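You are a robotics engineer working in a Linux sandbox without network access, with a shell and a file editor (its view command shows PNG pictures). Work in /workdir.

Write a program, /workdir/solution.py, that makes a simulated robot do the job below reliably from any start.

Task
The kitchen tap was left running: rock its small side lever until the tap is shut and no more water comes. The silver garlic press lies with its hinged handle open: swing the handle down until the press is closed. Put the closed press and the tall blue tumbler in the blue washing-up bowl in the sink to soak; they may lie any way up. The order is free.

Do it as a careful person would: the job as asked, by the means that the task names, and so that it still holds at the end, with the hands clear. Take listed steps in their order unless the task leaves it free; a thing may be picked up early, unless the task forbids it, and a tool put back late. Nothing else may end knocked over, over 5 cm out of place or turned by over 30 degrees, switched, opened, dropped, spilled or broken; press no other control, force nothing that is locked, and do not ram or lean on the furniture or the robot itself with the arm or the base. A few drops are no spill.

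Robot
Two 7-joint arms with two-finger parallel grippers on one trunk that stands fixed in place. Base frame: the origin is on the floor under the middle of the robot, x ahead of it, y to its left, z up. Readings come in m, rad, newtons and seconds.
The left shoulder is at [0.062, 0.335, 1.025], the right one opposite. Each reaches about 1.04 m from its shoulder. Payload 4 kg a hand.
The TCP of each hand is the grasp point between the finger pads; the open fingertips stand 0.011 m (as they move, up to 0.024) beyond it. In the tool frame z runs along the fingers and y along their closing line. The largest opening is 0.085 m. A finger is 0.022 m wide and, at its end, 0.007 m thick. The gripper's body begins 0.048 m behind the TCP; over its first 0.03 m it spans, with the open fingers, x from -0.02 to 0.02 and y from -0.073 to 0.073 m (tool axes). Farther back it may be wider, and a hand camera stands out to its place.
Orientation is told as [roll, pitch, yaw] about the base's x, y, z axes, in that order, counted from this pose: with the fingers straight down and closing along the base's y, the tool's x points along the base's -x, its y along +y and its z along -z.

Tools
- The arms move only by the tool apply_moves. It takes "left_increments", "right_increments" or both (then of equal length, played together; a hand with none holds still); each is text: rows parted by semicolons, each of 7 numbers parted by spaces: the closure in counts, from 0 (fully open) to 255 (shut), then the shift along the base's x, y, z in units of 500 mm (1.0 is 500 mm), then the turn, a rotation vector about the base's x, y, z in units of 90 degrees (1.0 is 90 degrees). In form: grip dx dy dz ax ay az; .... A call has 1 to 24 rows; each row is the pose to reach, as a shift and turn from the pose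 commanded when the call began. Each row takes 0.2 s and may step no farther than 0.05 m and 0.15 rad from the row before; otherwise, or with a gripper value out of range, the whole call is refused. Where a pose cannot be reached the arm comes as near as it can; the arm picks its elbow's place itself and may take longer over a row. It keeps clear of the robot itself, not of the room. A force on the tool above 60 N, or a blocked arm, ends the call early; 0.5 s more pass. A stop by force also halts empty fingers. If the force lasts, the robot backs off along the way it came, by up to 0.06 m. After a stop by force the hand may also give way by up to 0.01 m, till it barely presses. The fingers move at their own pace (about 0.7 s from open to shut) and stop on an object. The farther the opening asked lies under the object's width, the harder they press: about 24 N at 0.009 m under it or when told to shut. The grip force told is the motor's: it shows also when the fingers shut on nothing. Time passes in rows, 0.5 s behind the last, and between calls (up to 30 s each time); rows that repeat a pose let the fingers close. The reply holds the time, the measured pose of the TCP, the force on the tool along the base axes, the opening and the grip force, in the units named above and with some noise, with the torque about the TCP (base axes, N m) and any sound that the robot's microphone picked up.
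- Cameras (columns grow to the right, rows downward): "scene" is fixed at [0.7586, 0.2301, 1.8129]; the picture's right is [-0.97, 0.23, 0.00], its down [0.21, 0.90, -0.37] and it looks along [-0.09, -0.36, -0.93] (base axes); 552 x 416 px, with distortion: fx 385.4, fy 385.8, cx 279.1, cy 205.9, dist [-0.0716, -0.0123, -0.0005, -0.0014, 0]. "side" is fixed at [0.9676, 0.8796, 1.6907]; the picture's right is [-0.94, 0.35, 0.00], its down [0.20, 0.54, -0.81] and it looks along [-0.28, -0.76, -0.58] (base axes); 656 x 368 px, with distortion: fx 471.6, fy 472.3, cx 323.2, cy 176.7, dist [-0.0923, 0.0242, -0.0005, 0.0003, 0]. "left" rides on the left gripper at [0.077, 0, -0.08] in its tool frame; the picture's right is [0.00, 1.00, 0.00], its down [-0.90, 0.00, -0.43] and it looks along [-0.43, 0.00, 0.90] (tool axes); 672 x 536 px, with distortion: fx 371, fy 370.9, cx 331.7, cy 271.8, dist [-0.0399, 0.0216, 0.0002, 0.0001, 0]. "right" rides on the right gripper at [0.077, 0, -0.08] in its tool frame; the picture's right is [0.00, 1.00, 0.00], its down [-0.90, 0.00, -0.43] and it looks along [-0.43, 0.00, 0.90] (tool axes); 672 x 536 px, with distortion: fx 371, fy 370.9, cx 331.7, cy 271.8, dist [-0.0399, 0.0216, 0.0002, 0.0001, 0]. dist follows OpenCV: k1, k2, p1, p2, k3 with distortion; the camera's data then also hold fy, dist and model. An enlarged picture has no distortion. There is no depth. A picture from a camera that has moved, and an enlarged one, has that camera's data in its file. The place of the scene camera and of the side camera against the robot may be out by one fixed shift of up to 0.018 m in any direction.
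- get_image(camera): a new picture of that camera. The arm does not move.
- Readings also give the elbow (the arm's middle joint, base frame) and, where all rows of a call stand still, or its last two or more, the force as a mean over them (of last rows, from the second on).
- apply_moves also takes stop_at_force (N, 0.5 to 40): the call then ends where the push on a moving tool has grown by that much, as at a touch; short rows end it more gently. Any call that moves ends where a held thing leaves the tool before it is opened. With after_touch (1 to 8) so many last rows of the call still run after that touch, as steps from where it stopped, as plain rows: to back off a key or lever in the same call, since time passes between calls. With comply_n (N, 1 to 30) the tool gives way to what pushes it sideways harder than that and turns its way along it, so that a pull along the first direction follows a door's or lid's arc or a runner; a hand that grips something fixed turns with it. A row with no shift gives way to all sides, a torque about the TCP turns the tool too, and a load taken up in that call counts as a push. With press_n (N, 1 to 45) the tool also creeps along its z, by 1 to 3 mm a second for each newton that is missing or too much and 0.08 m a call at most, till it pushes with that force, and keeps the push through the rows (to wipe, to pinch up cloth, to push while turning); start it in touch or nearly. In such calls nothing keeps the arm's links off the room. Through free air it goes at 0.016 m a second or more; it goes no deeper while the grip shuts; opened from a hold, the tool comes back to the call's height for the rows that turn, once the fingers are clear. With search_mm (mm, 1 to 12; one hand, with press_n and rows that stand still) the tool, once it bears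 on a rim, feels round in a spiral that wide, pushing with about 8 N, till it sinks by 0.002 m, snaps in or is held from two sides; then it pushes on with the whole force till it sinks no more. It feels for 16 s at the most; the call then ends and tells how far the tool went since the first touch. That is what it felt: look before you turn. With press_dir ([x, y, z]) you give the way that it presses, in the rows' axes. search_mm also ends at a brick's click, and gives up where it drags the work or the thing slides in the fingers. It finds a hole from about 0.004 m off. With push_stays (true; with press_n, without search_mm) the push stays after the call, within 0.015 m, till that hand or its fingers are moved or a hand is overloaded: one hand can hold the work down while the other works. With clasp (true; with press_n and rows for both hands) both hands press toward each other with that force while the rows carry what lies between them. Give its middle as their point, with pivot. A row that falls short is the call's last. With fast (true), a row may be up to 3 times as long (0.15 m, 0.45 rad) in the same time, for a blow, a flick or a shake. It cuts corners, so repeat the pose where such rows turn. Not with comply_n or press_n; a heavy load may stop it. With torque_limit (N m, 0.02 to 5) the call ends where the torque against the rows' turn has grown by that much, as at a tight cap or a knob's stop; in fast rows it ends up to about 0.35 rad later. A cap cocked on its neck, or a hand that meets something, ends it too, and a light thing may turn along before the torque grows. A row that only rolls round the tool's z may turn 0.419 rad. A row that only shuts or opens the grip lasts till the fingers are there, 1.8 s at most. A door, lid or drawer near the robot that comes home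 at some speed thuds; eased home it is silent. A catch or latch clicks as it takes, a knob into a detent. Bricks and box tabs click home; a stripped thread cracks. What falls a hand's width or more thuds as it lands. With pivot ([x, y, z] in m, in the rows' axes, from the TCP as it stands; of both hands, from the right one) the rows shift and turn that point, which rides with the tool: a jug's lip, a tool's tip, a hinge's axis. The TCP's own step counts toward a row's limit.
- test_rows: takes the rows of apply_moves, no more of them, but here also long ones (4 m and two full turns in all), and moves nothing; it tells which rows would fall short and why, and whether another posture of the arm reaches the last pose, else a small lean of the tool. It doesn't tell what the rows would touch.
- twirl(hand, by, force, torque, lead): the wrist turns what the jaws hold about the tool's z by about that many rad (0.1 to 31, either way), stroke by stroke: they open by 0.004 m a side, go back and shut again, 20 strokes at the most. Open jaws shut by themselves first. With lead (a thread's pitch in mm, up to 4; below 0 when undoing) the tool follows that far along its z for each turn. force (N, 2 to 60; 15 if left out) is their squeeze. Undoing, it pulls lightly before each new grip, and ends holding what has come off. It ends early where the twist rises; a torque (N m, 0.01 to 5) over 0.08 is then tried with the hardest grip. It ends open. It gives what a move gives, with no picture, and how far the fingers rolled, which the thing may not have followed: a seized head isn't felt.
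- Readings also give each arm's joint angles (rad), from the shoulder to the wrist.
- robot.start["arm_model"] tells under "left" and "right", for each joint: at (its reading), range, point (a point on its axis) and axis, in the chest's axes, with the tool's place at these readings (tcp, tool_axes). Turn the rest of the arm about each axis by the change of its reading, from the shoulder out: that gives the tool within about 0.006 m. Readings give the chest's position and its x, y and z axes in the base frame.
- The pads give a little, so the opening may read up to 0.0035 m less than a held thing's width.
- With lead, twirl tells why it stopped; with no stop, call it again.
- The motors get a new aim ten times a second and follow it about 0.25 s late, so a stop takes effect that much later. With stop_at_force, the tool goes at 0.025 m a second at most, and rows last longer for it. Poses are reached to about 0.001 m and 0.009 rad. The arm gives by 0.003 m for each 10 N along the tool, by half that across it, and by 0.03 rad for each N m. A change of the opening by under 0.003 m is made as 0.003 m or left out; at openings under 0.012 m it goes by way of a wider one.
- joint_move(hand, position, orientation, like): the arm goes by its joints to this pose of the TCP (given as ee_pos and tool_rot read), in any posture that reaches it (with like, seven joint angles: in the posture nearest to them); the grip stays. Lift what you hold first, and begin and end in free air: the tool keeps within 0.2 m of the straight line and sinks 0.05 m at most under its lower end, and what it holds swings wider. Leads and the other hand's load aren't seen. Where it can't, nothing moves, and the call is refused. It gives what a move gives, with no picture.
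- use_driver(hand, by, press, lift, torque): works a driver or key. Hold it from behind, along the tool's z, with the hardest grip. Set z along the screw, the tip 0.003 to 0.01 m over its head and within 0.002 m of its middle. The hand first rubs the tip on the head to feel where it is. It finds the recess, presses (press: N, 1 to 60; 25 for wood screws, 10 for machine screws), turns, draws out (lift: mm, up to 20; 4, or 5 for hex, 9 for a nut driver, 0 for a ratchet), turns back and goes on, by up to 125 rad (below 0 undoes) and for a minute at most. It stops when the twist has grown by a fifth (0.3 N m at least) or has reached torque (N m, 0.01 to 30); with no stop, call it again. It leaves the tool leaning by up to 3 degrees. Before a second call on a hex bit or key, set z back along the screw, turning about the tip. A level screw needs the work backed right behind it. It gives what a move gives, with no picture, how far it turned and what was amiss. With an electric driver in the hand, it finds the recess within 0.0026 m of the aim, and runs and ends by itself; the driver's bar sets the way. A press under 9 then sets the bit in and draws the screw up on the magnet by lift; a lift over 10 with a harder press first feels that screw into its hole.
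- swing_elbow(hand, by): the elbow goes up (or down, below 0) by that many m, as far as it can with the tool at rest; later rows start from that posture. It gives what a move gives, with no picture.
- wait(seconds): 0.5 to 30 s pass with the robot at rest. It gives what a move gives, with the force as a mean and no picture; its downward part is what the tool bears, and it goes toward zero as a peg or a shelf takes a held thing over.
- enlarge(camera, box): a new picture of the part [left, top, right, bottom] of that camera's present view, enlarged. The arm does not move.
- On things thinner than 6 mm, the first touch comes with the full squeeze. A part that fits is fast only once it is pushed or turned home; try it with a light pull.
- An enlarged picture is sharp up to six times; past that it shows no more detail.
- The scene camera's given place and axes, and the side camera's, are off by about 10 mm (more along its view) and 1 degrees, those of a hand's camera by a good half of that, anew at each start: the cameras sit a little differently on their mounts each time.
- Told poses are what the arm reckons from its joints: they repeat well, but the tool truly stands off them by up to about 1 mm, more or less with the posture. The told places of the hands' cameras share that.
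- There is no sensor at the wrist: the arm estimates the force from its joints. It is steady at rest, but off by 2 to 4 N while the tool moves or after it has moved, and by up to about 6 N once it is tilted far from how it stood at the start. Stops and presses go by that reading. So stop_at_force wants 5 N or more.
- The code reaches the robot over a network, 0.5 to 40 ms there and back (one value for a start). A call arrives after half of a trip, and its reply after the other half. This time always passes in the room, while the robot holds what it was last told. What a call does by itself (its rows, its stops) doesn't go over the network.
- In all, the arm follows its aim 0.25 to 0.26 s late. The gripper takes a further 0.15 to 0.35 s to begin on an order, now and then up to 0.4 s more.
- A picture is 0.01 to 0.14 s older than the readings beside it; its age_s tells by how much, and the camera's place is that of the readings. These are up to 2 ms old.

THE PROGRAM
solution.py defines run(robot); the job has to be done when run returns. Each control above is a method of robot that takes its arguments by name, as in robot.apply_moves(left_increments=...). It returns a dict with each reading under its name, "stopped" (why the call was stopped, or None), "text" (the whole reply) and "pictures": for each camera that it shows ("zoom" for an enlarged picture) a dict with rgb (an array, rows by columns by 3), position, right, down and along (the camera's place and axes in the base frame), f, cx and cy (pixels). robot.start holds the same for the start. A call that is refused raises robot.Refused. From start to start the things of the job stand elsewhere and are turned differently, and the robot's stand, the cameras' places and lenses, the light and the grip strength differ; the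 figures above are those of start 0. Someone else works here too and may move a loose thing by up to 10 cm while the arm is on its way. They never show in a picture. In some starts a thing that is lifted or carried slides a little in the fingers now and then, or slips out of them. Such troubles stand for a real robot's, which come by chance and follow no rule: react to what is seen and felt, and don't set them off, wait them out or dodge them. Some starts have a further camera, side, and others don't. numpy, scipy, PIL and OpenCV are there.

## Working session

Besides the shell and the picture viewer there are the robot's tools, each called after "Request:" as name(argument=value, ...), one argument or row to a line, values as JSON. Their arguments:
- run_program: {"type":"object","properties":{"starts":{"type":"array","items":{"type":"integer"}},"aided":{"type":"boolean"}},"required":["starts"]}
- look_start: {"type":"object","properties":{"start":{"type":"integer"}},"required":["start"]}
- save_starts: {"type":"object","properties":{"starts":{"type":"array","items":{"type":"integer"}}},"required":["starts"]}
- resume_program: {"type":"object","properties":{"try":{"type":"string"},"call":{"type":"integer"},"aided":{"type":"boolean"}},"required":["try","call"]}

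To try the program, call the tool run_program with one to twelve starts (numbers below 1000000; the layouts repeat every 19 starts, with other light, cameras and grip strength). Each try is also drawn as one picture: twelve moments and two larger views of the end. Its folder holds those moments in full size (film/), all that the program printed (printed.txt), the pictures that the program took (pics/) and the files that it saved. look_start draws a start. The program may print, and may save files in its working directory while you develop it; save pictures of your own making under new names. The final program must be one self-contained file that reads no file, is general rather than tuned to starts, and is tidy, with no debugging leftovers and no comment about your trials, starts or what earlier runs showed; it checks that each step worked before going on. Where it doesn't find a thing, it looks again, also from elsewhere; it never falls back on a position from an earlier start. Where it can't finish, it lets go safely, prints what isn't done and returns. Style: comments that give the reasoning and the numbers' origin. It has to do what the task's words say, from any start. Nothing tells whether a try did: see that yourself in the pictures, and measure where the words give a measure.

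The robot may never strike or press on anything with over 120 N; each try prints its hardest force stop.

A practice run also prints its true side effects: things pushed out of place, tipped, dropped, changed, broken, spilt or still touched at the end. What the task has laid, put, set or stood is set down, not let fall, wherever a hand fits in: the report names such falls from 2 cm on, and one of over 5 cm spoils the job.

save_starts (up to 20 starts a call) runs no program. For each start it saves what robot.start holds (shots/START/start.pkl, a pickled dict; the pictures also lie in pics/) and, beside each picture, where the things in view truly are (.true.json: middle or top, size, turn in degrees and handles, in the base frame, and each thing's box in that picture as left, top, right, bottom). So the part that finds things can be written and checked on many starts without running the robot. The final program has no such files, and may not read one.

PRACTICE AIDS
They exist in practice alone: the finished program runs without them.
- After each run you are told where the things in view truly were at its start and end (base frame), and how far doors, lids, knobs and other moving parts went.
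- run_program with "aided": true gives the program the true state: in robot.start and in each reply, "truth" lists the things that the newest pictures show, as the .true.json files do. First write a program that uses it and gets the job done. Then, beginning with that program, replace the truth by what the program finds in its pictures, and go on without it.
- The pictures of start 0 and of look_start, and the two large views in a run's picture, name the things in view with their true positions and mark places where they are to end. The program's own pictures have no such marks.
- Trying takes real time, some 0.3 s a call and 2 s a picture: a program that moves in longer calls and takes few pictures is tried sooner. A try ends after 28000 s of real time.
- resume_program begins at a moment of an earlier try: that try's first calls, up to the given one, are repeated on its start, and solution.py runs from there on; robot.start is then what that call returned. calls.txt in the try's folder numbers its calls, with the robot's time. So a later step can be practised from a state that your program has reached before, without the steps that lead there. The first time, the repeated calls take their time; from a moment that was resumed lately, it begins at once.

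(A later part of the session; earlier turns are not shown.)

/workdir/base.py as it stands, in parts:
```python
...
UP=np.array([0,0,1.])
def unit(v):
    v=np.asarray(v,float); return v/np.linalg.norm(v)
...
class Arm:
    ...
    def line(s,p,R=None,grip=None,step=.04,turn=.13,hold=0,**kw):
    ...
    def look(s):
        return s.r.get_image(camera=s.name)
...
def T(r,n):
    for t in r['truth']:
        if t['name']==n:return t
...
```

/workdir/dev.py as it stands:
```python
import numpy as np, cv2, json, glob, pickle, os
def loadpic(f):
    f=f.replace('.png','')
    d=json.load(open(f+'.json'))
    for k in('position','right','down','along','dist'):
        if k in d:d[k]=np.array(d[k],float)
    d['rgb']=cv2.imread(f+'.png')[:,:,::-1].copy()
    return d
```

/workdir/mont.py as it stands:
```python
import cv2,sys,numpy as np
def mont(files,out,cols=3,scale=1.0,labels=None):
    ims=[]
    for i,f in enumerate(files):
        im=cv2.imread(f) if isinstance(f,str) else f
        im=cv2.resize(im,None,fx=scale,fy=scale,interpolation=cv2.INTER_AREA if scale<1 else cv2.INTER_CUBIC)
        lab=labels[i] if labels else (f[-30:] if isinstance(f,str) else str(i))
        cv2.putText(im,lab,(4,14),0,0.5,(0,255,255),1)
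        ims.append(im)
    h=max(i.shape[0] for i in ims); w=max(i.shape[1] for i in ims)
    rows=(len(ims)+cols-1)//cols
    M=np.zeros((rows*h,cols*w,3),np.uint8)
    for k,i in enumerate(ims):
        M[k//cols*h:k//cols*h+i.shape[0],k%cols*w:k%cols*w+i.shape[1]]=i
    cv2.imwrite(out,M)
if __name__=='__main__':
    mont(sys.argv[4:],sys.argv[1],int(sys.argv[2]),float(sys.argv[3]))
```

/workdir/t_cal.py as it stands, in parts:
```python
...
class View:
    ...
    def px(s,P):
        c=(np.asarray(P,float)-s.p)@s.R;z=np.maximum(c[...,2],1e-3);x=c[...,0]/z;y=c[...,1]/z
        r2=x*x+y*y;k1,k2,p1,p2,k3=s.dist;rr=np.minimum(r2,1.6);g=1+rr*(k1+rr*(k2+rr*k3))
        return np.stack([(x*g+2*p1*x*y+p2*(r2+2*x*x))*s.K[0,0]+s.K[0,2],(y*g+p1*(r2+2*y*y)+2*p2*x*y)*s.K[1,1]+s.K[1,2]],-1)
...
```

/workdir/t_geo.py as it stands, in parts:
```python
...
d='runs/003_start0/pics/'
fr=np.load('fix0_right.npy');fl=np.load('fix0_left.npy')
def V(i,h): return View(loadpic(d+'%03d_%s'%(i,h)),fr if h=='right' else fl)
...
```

View /workdir/view/a.png

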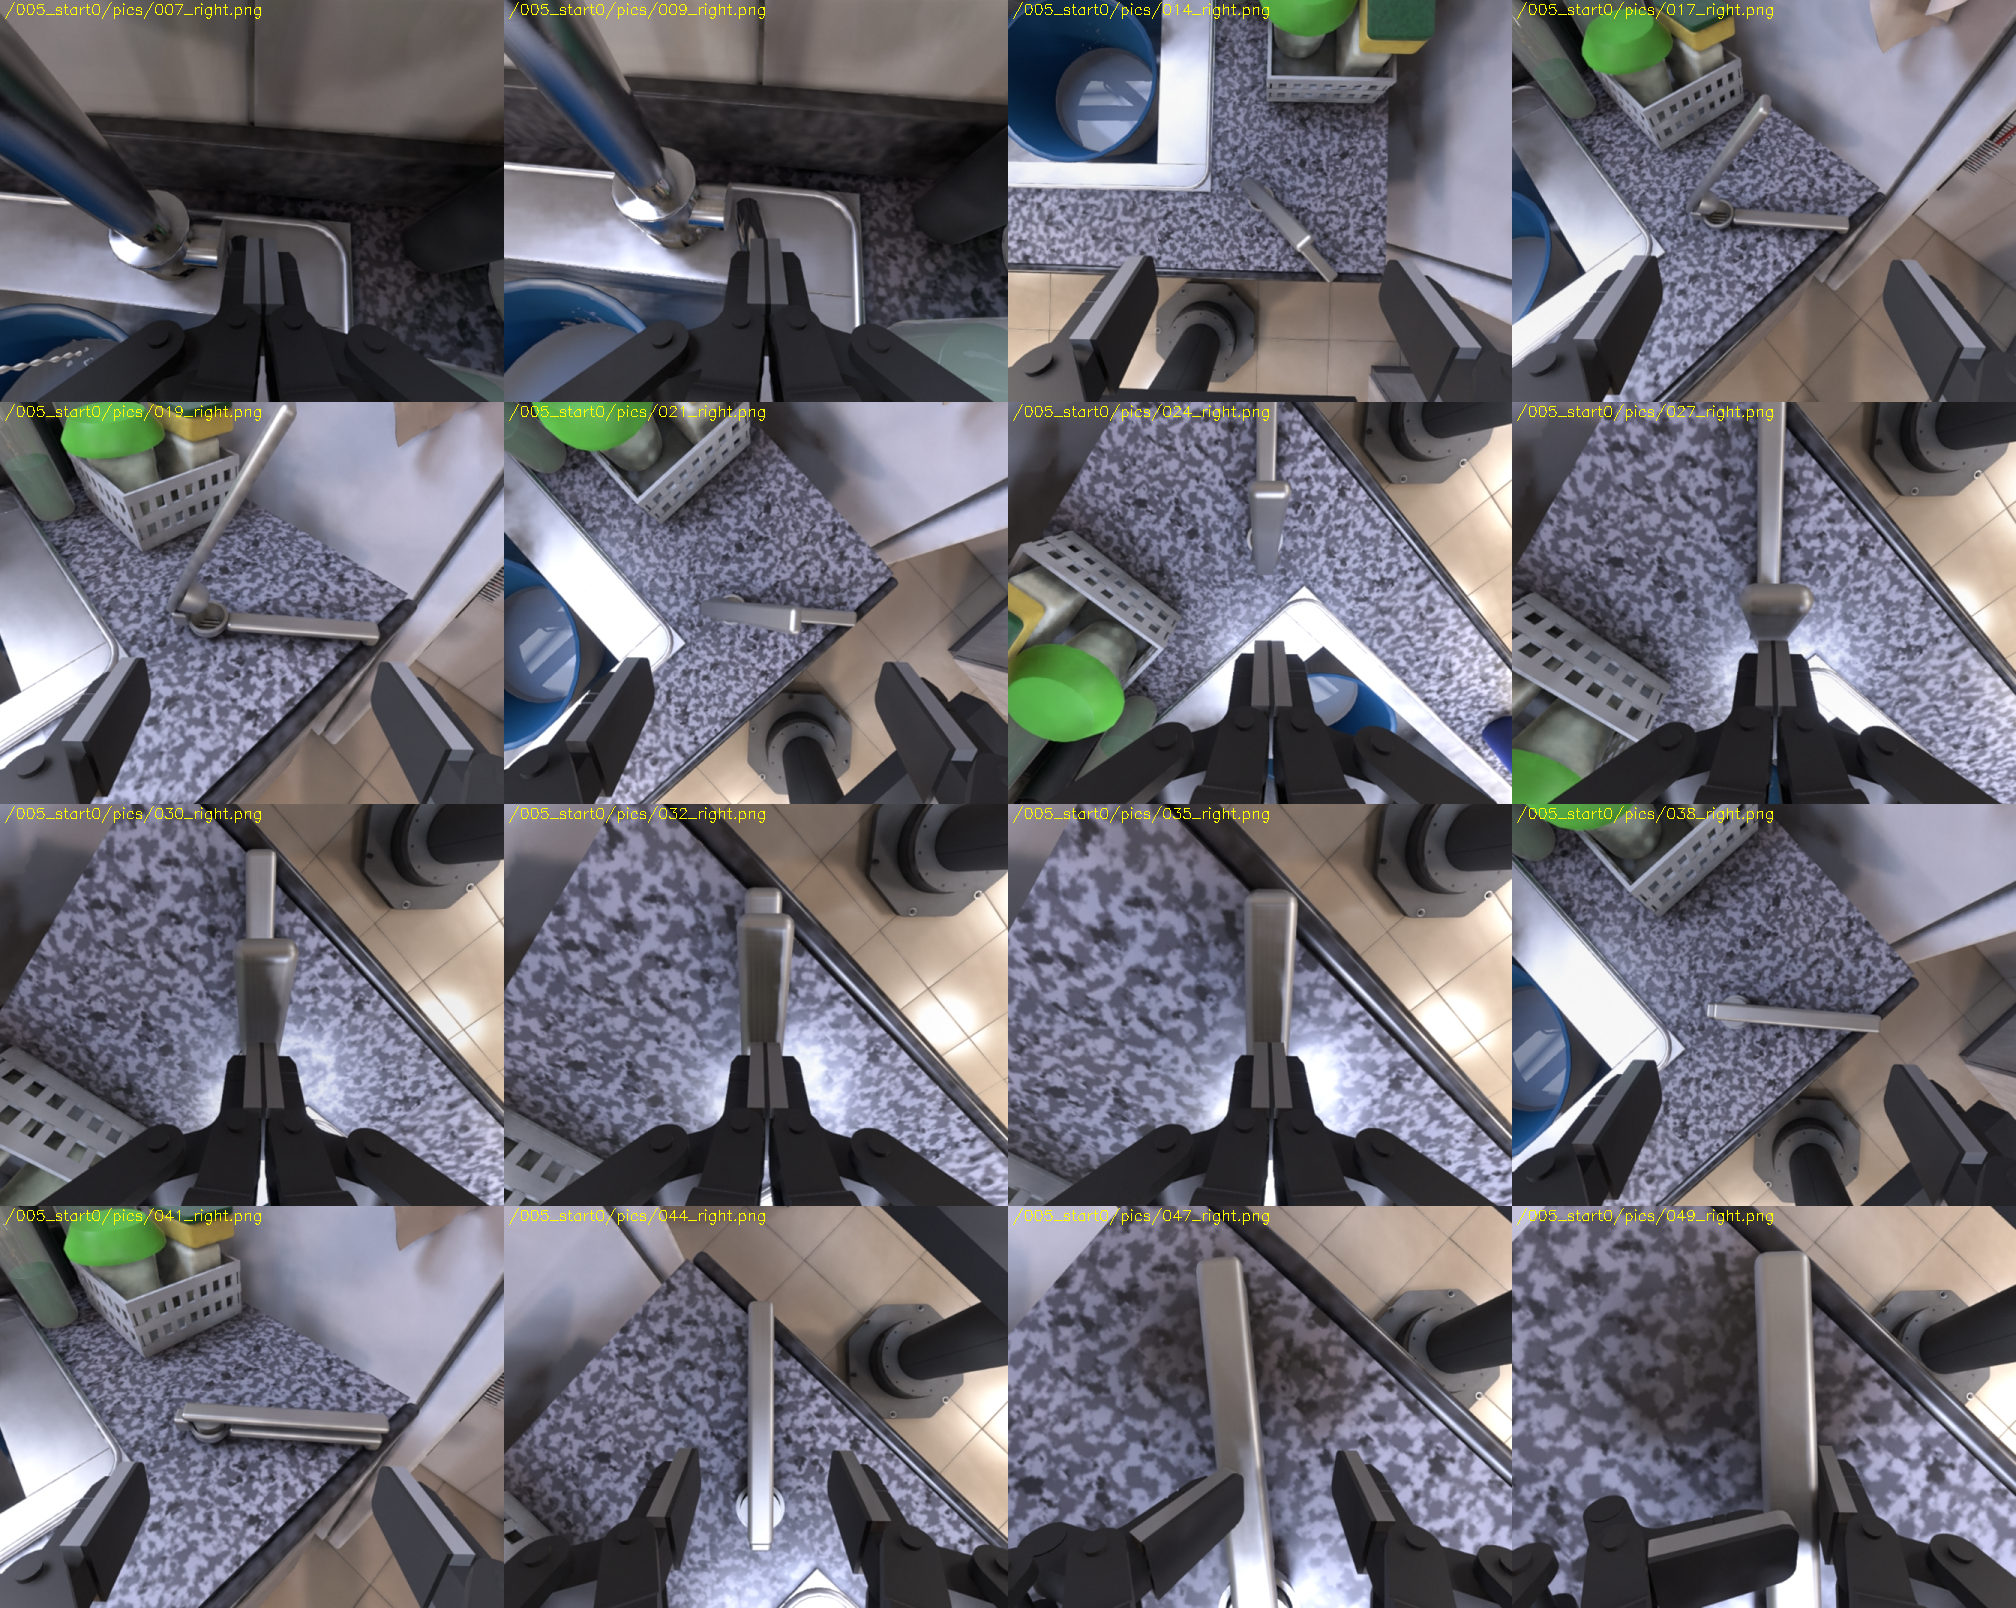

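```bash
cd /workdir; sed -n 30,46p runs/005_start0/calls.txt; cat > m1.py <<'E'
def run(robot):
    print(robot.start.keys())
    robot.start.setdefault('arm_model',None)
    R=Arm(robot,'right');R.grip=100
    g=R.p.copy()
    for k in range(1,10):
        R.line(g-.01*k*UP);r=R.look();print(T(r,'garlic press'))
E
cat base.py m1.py > solution.py
```

```text
30 48.1 s apply_moves
31 48.1 s get_image
32 49.9 s apply_moves
33 49.9 s get_image
34 51.6 s apply_moves
35 54.8 s apply_moves
36 54.8 s get_image
37 56.3 s apply_moves
38 56.3 s get_image
39 57.7 s apply_moves
40 57.7 s get_image
41 58.7 s apply_moves
42 58.7 s get_image
43 63.6 s apply_moves
44 65.5 s apply_moves
45 65.5 s get_image
46 65.5 s get_image
```

Request:
resume_program(
  try="005_start0",
  call=36,
  aided=true,
)

```text
start 0: the program ran to its end; ended at 62 s after 18 calls; force stops 0; side effects: none; picture: runs/006_start0/film.png
truly, at the start (base frame, m): kitchen tap middle [0.948, -0.101, 0.965], turned to 14.0 degrees (shut 0.0, open 40.0); garlic press handle middle [0.587, -0.25, 0.988], turned to 59.9 degrees (shut 0.0, open 115.0); garlic press middle [0.549, -0.286, 0.916], turned -47.0 degrees; washing-up bowl middle [0.785, 0.065, 0.798], turned 180.0 degrees; tall tumbler middle [0.548, 0.212, 1.003], turned 176.0 degrees; floral tea towel middle [0.585, -0.522, 1.213], its own corners [[0.584, -0.535, 1.485], [0.655, -0.552, 1.194], [0.596, -0.524, 0.989], [0.491, -0.556, 1.106]], 11% lying open; small pot holder middle [0.576, -0.544, 1.361], its own corners [[0.575, -0.545, 1.424], [0.522, -0.529, 1.361], [0.577, -0.541, 1.301], [0.631, -0.542, 1.363]], 34% lying open
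truly, at the end (base frame, m): kitchen tap middle [0.942, -0.101, 0.958], turned to -0.0 degrees (shut 0.0, open 40.0); garlic press handle middle [0.628, -0.306, 0.929], turned to -0.0 degrees (shut 0.0, open 115.0); garlic press middle [0.621, -0.317, 0.916], turned -30.0 degrees; washing-up bowl middle [0.785, 0.065, 0.798], turned 180.0 degrees; tall tumbler middle [0.548, 0.212, 1.003], turned 176.0 degrees; soap block middle [0.8, -0.367, 0.949], turned 180.0 degrees; sponge basket middle [0.815, -0.325, 0.938], turned 180.0 degrees; dish paste tub middle [0.825, -0.293, 0.965], turned 180.0 degrees; sponge middle [0.798, -0.382, 1.008]; hand soap bottle middle [0.895, -0.203, 0.99], turned -90.0 degrees; hand soap bottle pump middle [0.881, -0.203, 1.103], slid to -0.0 (shut 0.0, open 0.014); floral tea towel middle [0.585, -0.522, 1.213], its own corners [[0.584, -0.535, 1.485], [0.655, -0.552, 1.194], [0.596, -0.524, 0.989], [0.491, -0.556, 1.106]], 11% lying open; dish soap bottle middle [0.968, -0.328, 1.077], turned -90.0 degrees; brush pot middle [0.998, -0.238, 0.958], turned 180.0 degrees; dish brush middle [0.998, -0.238, 1.04], turned 180.0 degrees
truly, parts that move: kitchen tap turns from 0 (shut) to 40 (open) degrees: 14 at the start, -0 to 14 on the way, -0 at the end; garlic press handle turns from 0 (shut) to 115 (open) degrees: 59.9 at the start, -0 to 59.9 on the way, -0 at the end; hand soap bottle pump slides from 0 (shut) to 14 (open) mm: -0 at the start, -0 to -0 on the way, -0 at the end; dish soap bottle pump slides from 0 (shut) to 14 (open) mm: -0 at the start, -0 to -0 on the way, -0 at the end
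0.549, -0.286, 0.916], 'size': [0.036, 0.178, 0.025], 'yaw': -47.0, 'tilt': 0, 'foot_top_z': [0.903, 0.928]}
line right [ 0.5626 -0.2731  1.0121] -> [ 0.5625 -0.2737  1.0118] [ 0.241  0.805  0.021  0.843  0.202  1.873 -2.594] F [ 1.  -0.1 -0.6] w 0.0525 None 56.3
{'name': 'garlic press', 'centre': [0.549, -0.286, 0.916], 'size': [0.036, 0.178, 0.025], 'yaw': -47.0, 'tilt': 0, 'foot_top_z': [0.903, 0.928]}
line right [ 0.5626 -0.2731  1.0021] -> [ 0.5628 -0.2722  1.0017] [ 0.244  0.81   0.021  0.866  0.199  1.848 -2.601] F [1.8 2.9 0. ] w 0.0525 None 57.0
{'name': 'garlic press', 'centre': [0.549, -0.286, 0.916], 'size': [0.036, 0.178, 0.025], 'yaw': -47.0, 'tilt': 0, 'foot_top_z': [0.903, 0.928]}
line right [ 0.5626 -0.2731  0.9921] -> [ 0.5628 -0.2734  0.9923] [ 0.243  0.812  0.023  0.892  0.197  1.819 -2.606] F [ 0.  3. -1.] w 0.0525 None 57.8
{'name': 'garlic press', 'centre': [0.549, -0.286, 0.916], 'size': [0.036, 0.178, 0.025], 'yaw': -47.0, 'tilt': 0, 'foot_top_z': [0.903, 0.928]}
line right [ 0.5626 -0.2731  0.9821] -> [ 0.5625 -0.2734  0.9823] [ 0.243  0.815  0.024  0.916  0.195  1.791 -2.611] F [ 2.7  1.2 -0.2] w 0.0525 None 58.5
{'name': 'garlic press', 'centre': [0.585, -0.301, 0.916], 'size': [0.036, 0.178, 0.025], 'yaw': -42.0, 'tilt': 0, 'foot_top_z': [0.903, 0.929]}
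line right [ 0.5626 -0.2731  0.9721] -> [ 0.5628 -0.2731  0.972 ] [ 0.244  0.82   0.026  0.939  0.192  1.763 -2.616] F [ 1.4  0.2 -0.4] w 0.0525 None 59.3
{'name': 'garlic press', 'centre': [0.621, -0.317, 0.916], 'size': [0.036, 0.178, 0.025], 'yaw': -30.0, 'tilt': 0, 'foot_top_z': [0.903, 0.928]}
line right [ 0.5626 -0.2731  0.9621] -> [ 0.5618 -0.2727  0.9622] [ 0.246  0.824  0.026  0.963  0.19   1.737 -2.621] F [ 1.1  2.2 -0.9] w 0.0525 None 60.0
{'name': 'garlic press', 'centre': [0.621, -0.317, 0.916], 'size': [0.036, 0.178, 0.025], 'yaw': -30.0, 'tilt': 0, 'foot_top_z': [0.903, 0.928]}
line right [ 0.5626 -0.2731  0.9521] -> [ 0.5632 -0.2728  0.9528] [ 0.246  0.833  0.028  0.976  0.188  1.716 -2.625] F [1.  1.6 0.7] w 0.0525 None 60.8
{'name': 'garlic press', 'centre': [0.621, -0.317, 0.916], 'size': [0.036, 0.178, 0.025], 'yaw': -30.0, 'tilt': 0, 'foot_top_z': [0.903, 0.928]}
line right [ 0.5626 -0.2731  0.9421] -> [ 0.5622 -0.2733  0.9409] [ 0.234  0.841  0.     1.     0.206  1.686 -2.644] F [-0.1 -0.3 -0.1] w 0.0525 None 61.5
{'name': 'garlic press', 'centre': [0.621, -0.317, 0.916], 'size': [0.036, 0.178, 0.025], 'yaw': -30.0, 'tilt': 0, 'foot_top_z': [0.903, 0.928]}
```

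```bash
cd /workdir; cat > t_geo2.py <<'E'
from t_cal import *
d='runs/005_start0/pics/'
fr=np.load('fix0_right.npy');fl=np.load('fix0_left.npy')
def V(i,h): return View(loadpic(d+'%03d_%s'%(i,h)),fr if h=='right' else fl)
def plane(v,o,a,b,ra,rb,res,step=.01):
    A,B=np.meshgrid(np.arange(*ra,res),np.arange(*rb,res)[::-1])
    uv=v.px(o+A[...,None]*a+B[...,None]*b).astype(np.float32)
    im=cv2.remap(v.rgb,uv[...,0],uv[...,1],cv2.INTER_CUBIC)[:,:,::-1].copy()
    for x in np.arange(np.ceil(ra[0]/step)*step,ra[1]-res,step):
        c=int(round((x-ra[0])/res));im[::6,c]=(0,255,255);cv2.putText(im,'%d'%round(x*1000),(c+2,12),0,.4,(0,255,255))
    for y in np.arange(np.ceil(rb[0]/step)*step,rb[1]-res,step):
        r=im.shape[0]-1-int(round((y-rb[0])/res));im[r,::6]=(0,255,255);cv2.putText(im,'%d'%round(y*1000),(2,r-2),0,.4,(0,255,255))
    return im
H=np.array([.61,-.228,.903]);u=unit([-.728,-.686,0]);w=np.cross(UP,u)
ims=[plane(V(19,'right'),H,u,UP,(-.02,.19),(-.025,.185),.0002)]
ims.append(np.vstack([plane(V(41,'right'),H,u,UP,(-.02,.19),(-.02,.05),.0002),plane(V(44,'right'),H+.03*UP,u,w,(-.02,.19),(-.035,.035),.0002),plane(V(0,'right'),H+.015*UP,u,w,(-.02,.19),(-.035,.035),.0002)]))
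from mont import mont
mont(ims,'view/a.png',2)
print(V(19,'right').p-H,w@(V(19,'right').p-H))
mont([d+f+'.png' for f in ['071_left','073_left','075_left','079_left','084_left','087_left','061_right','065_right','062_side']],'view/b.png',3)
E
python3 t_geo2.py
```

```text
[-0.153   0.0552  0.2091] -0.14506602619841788
```

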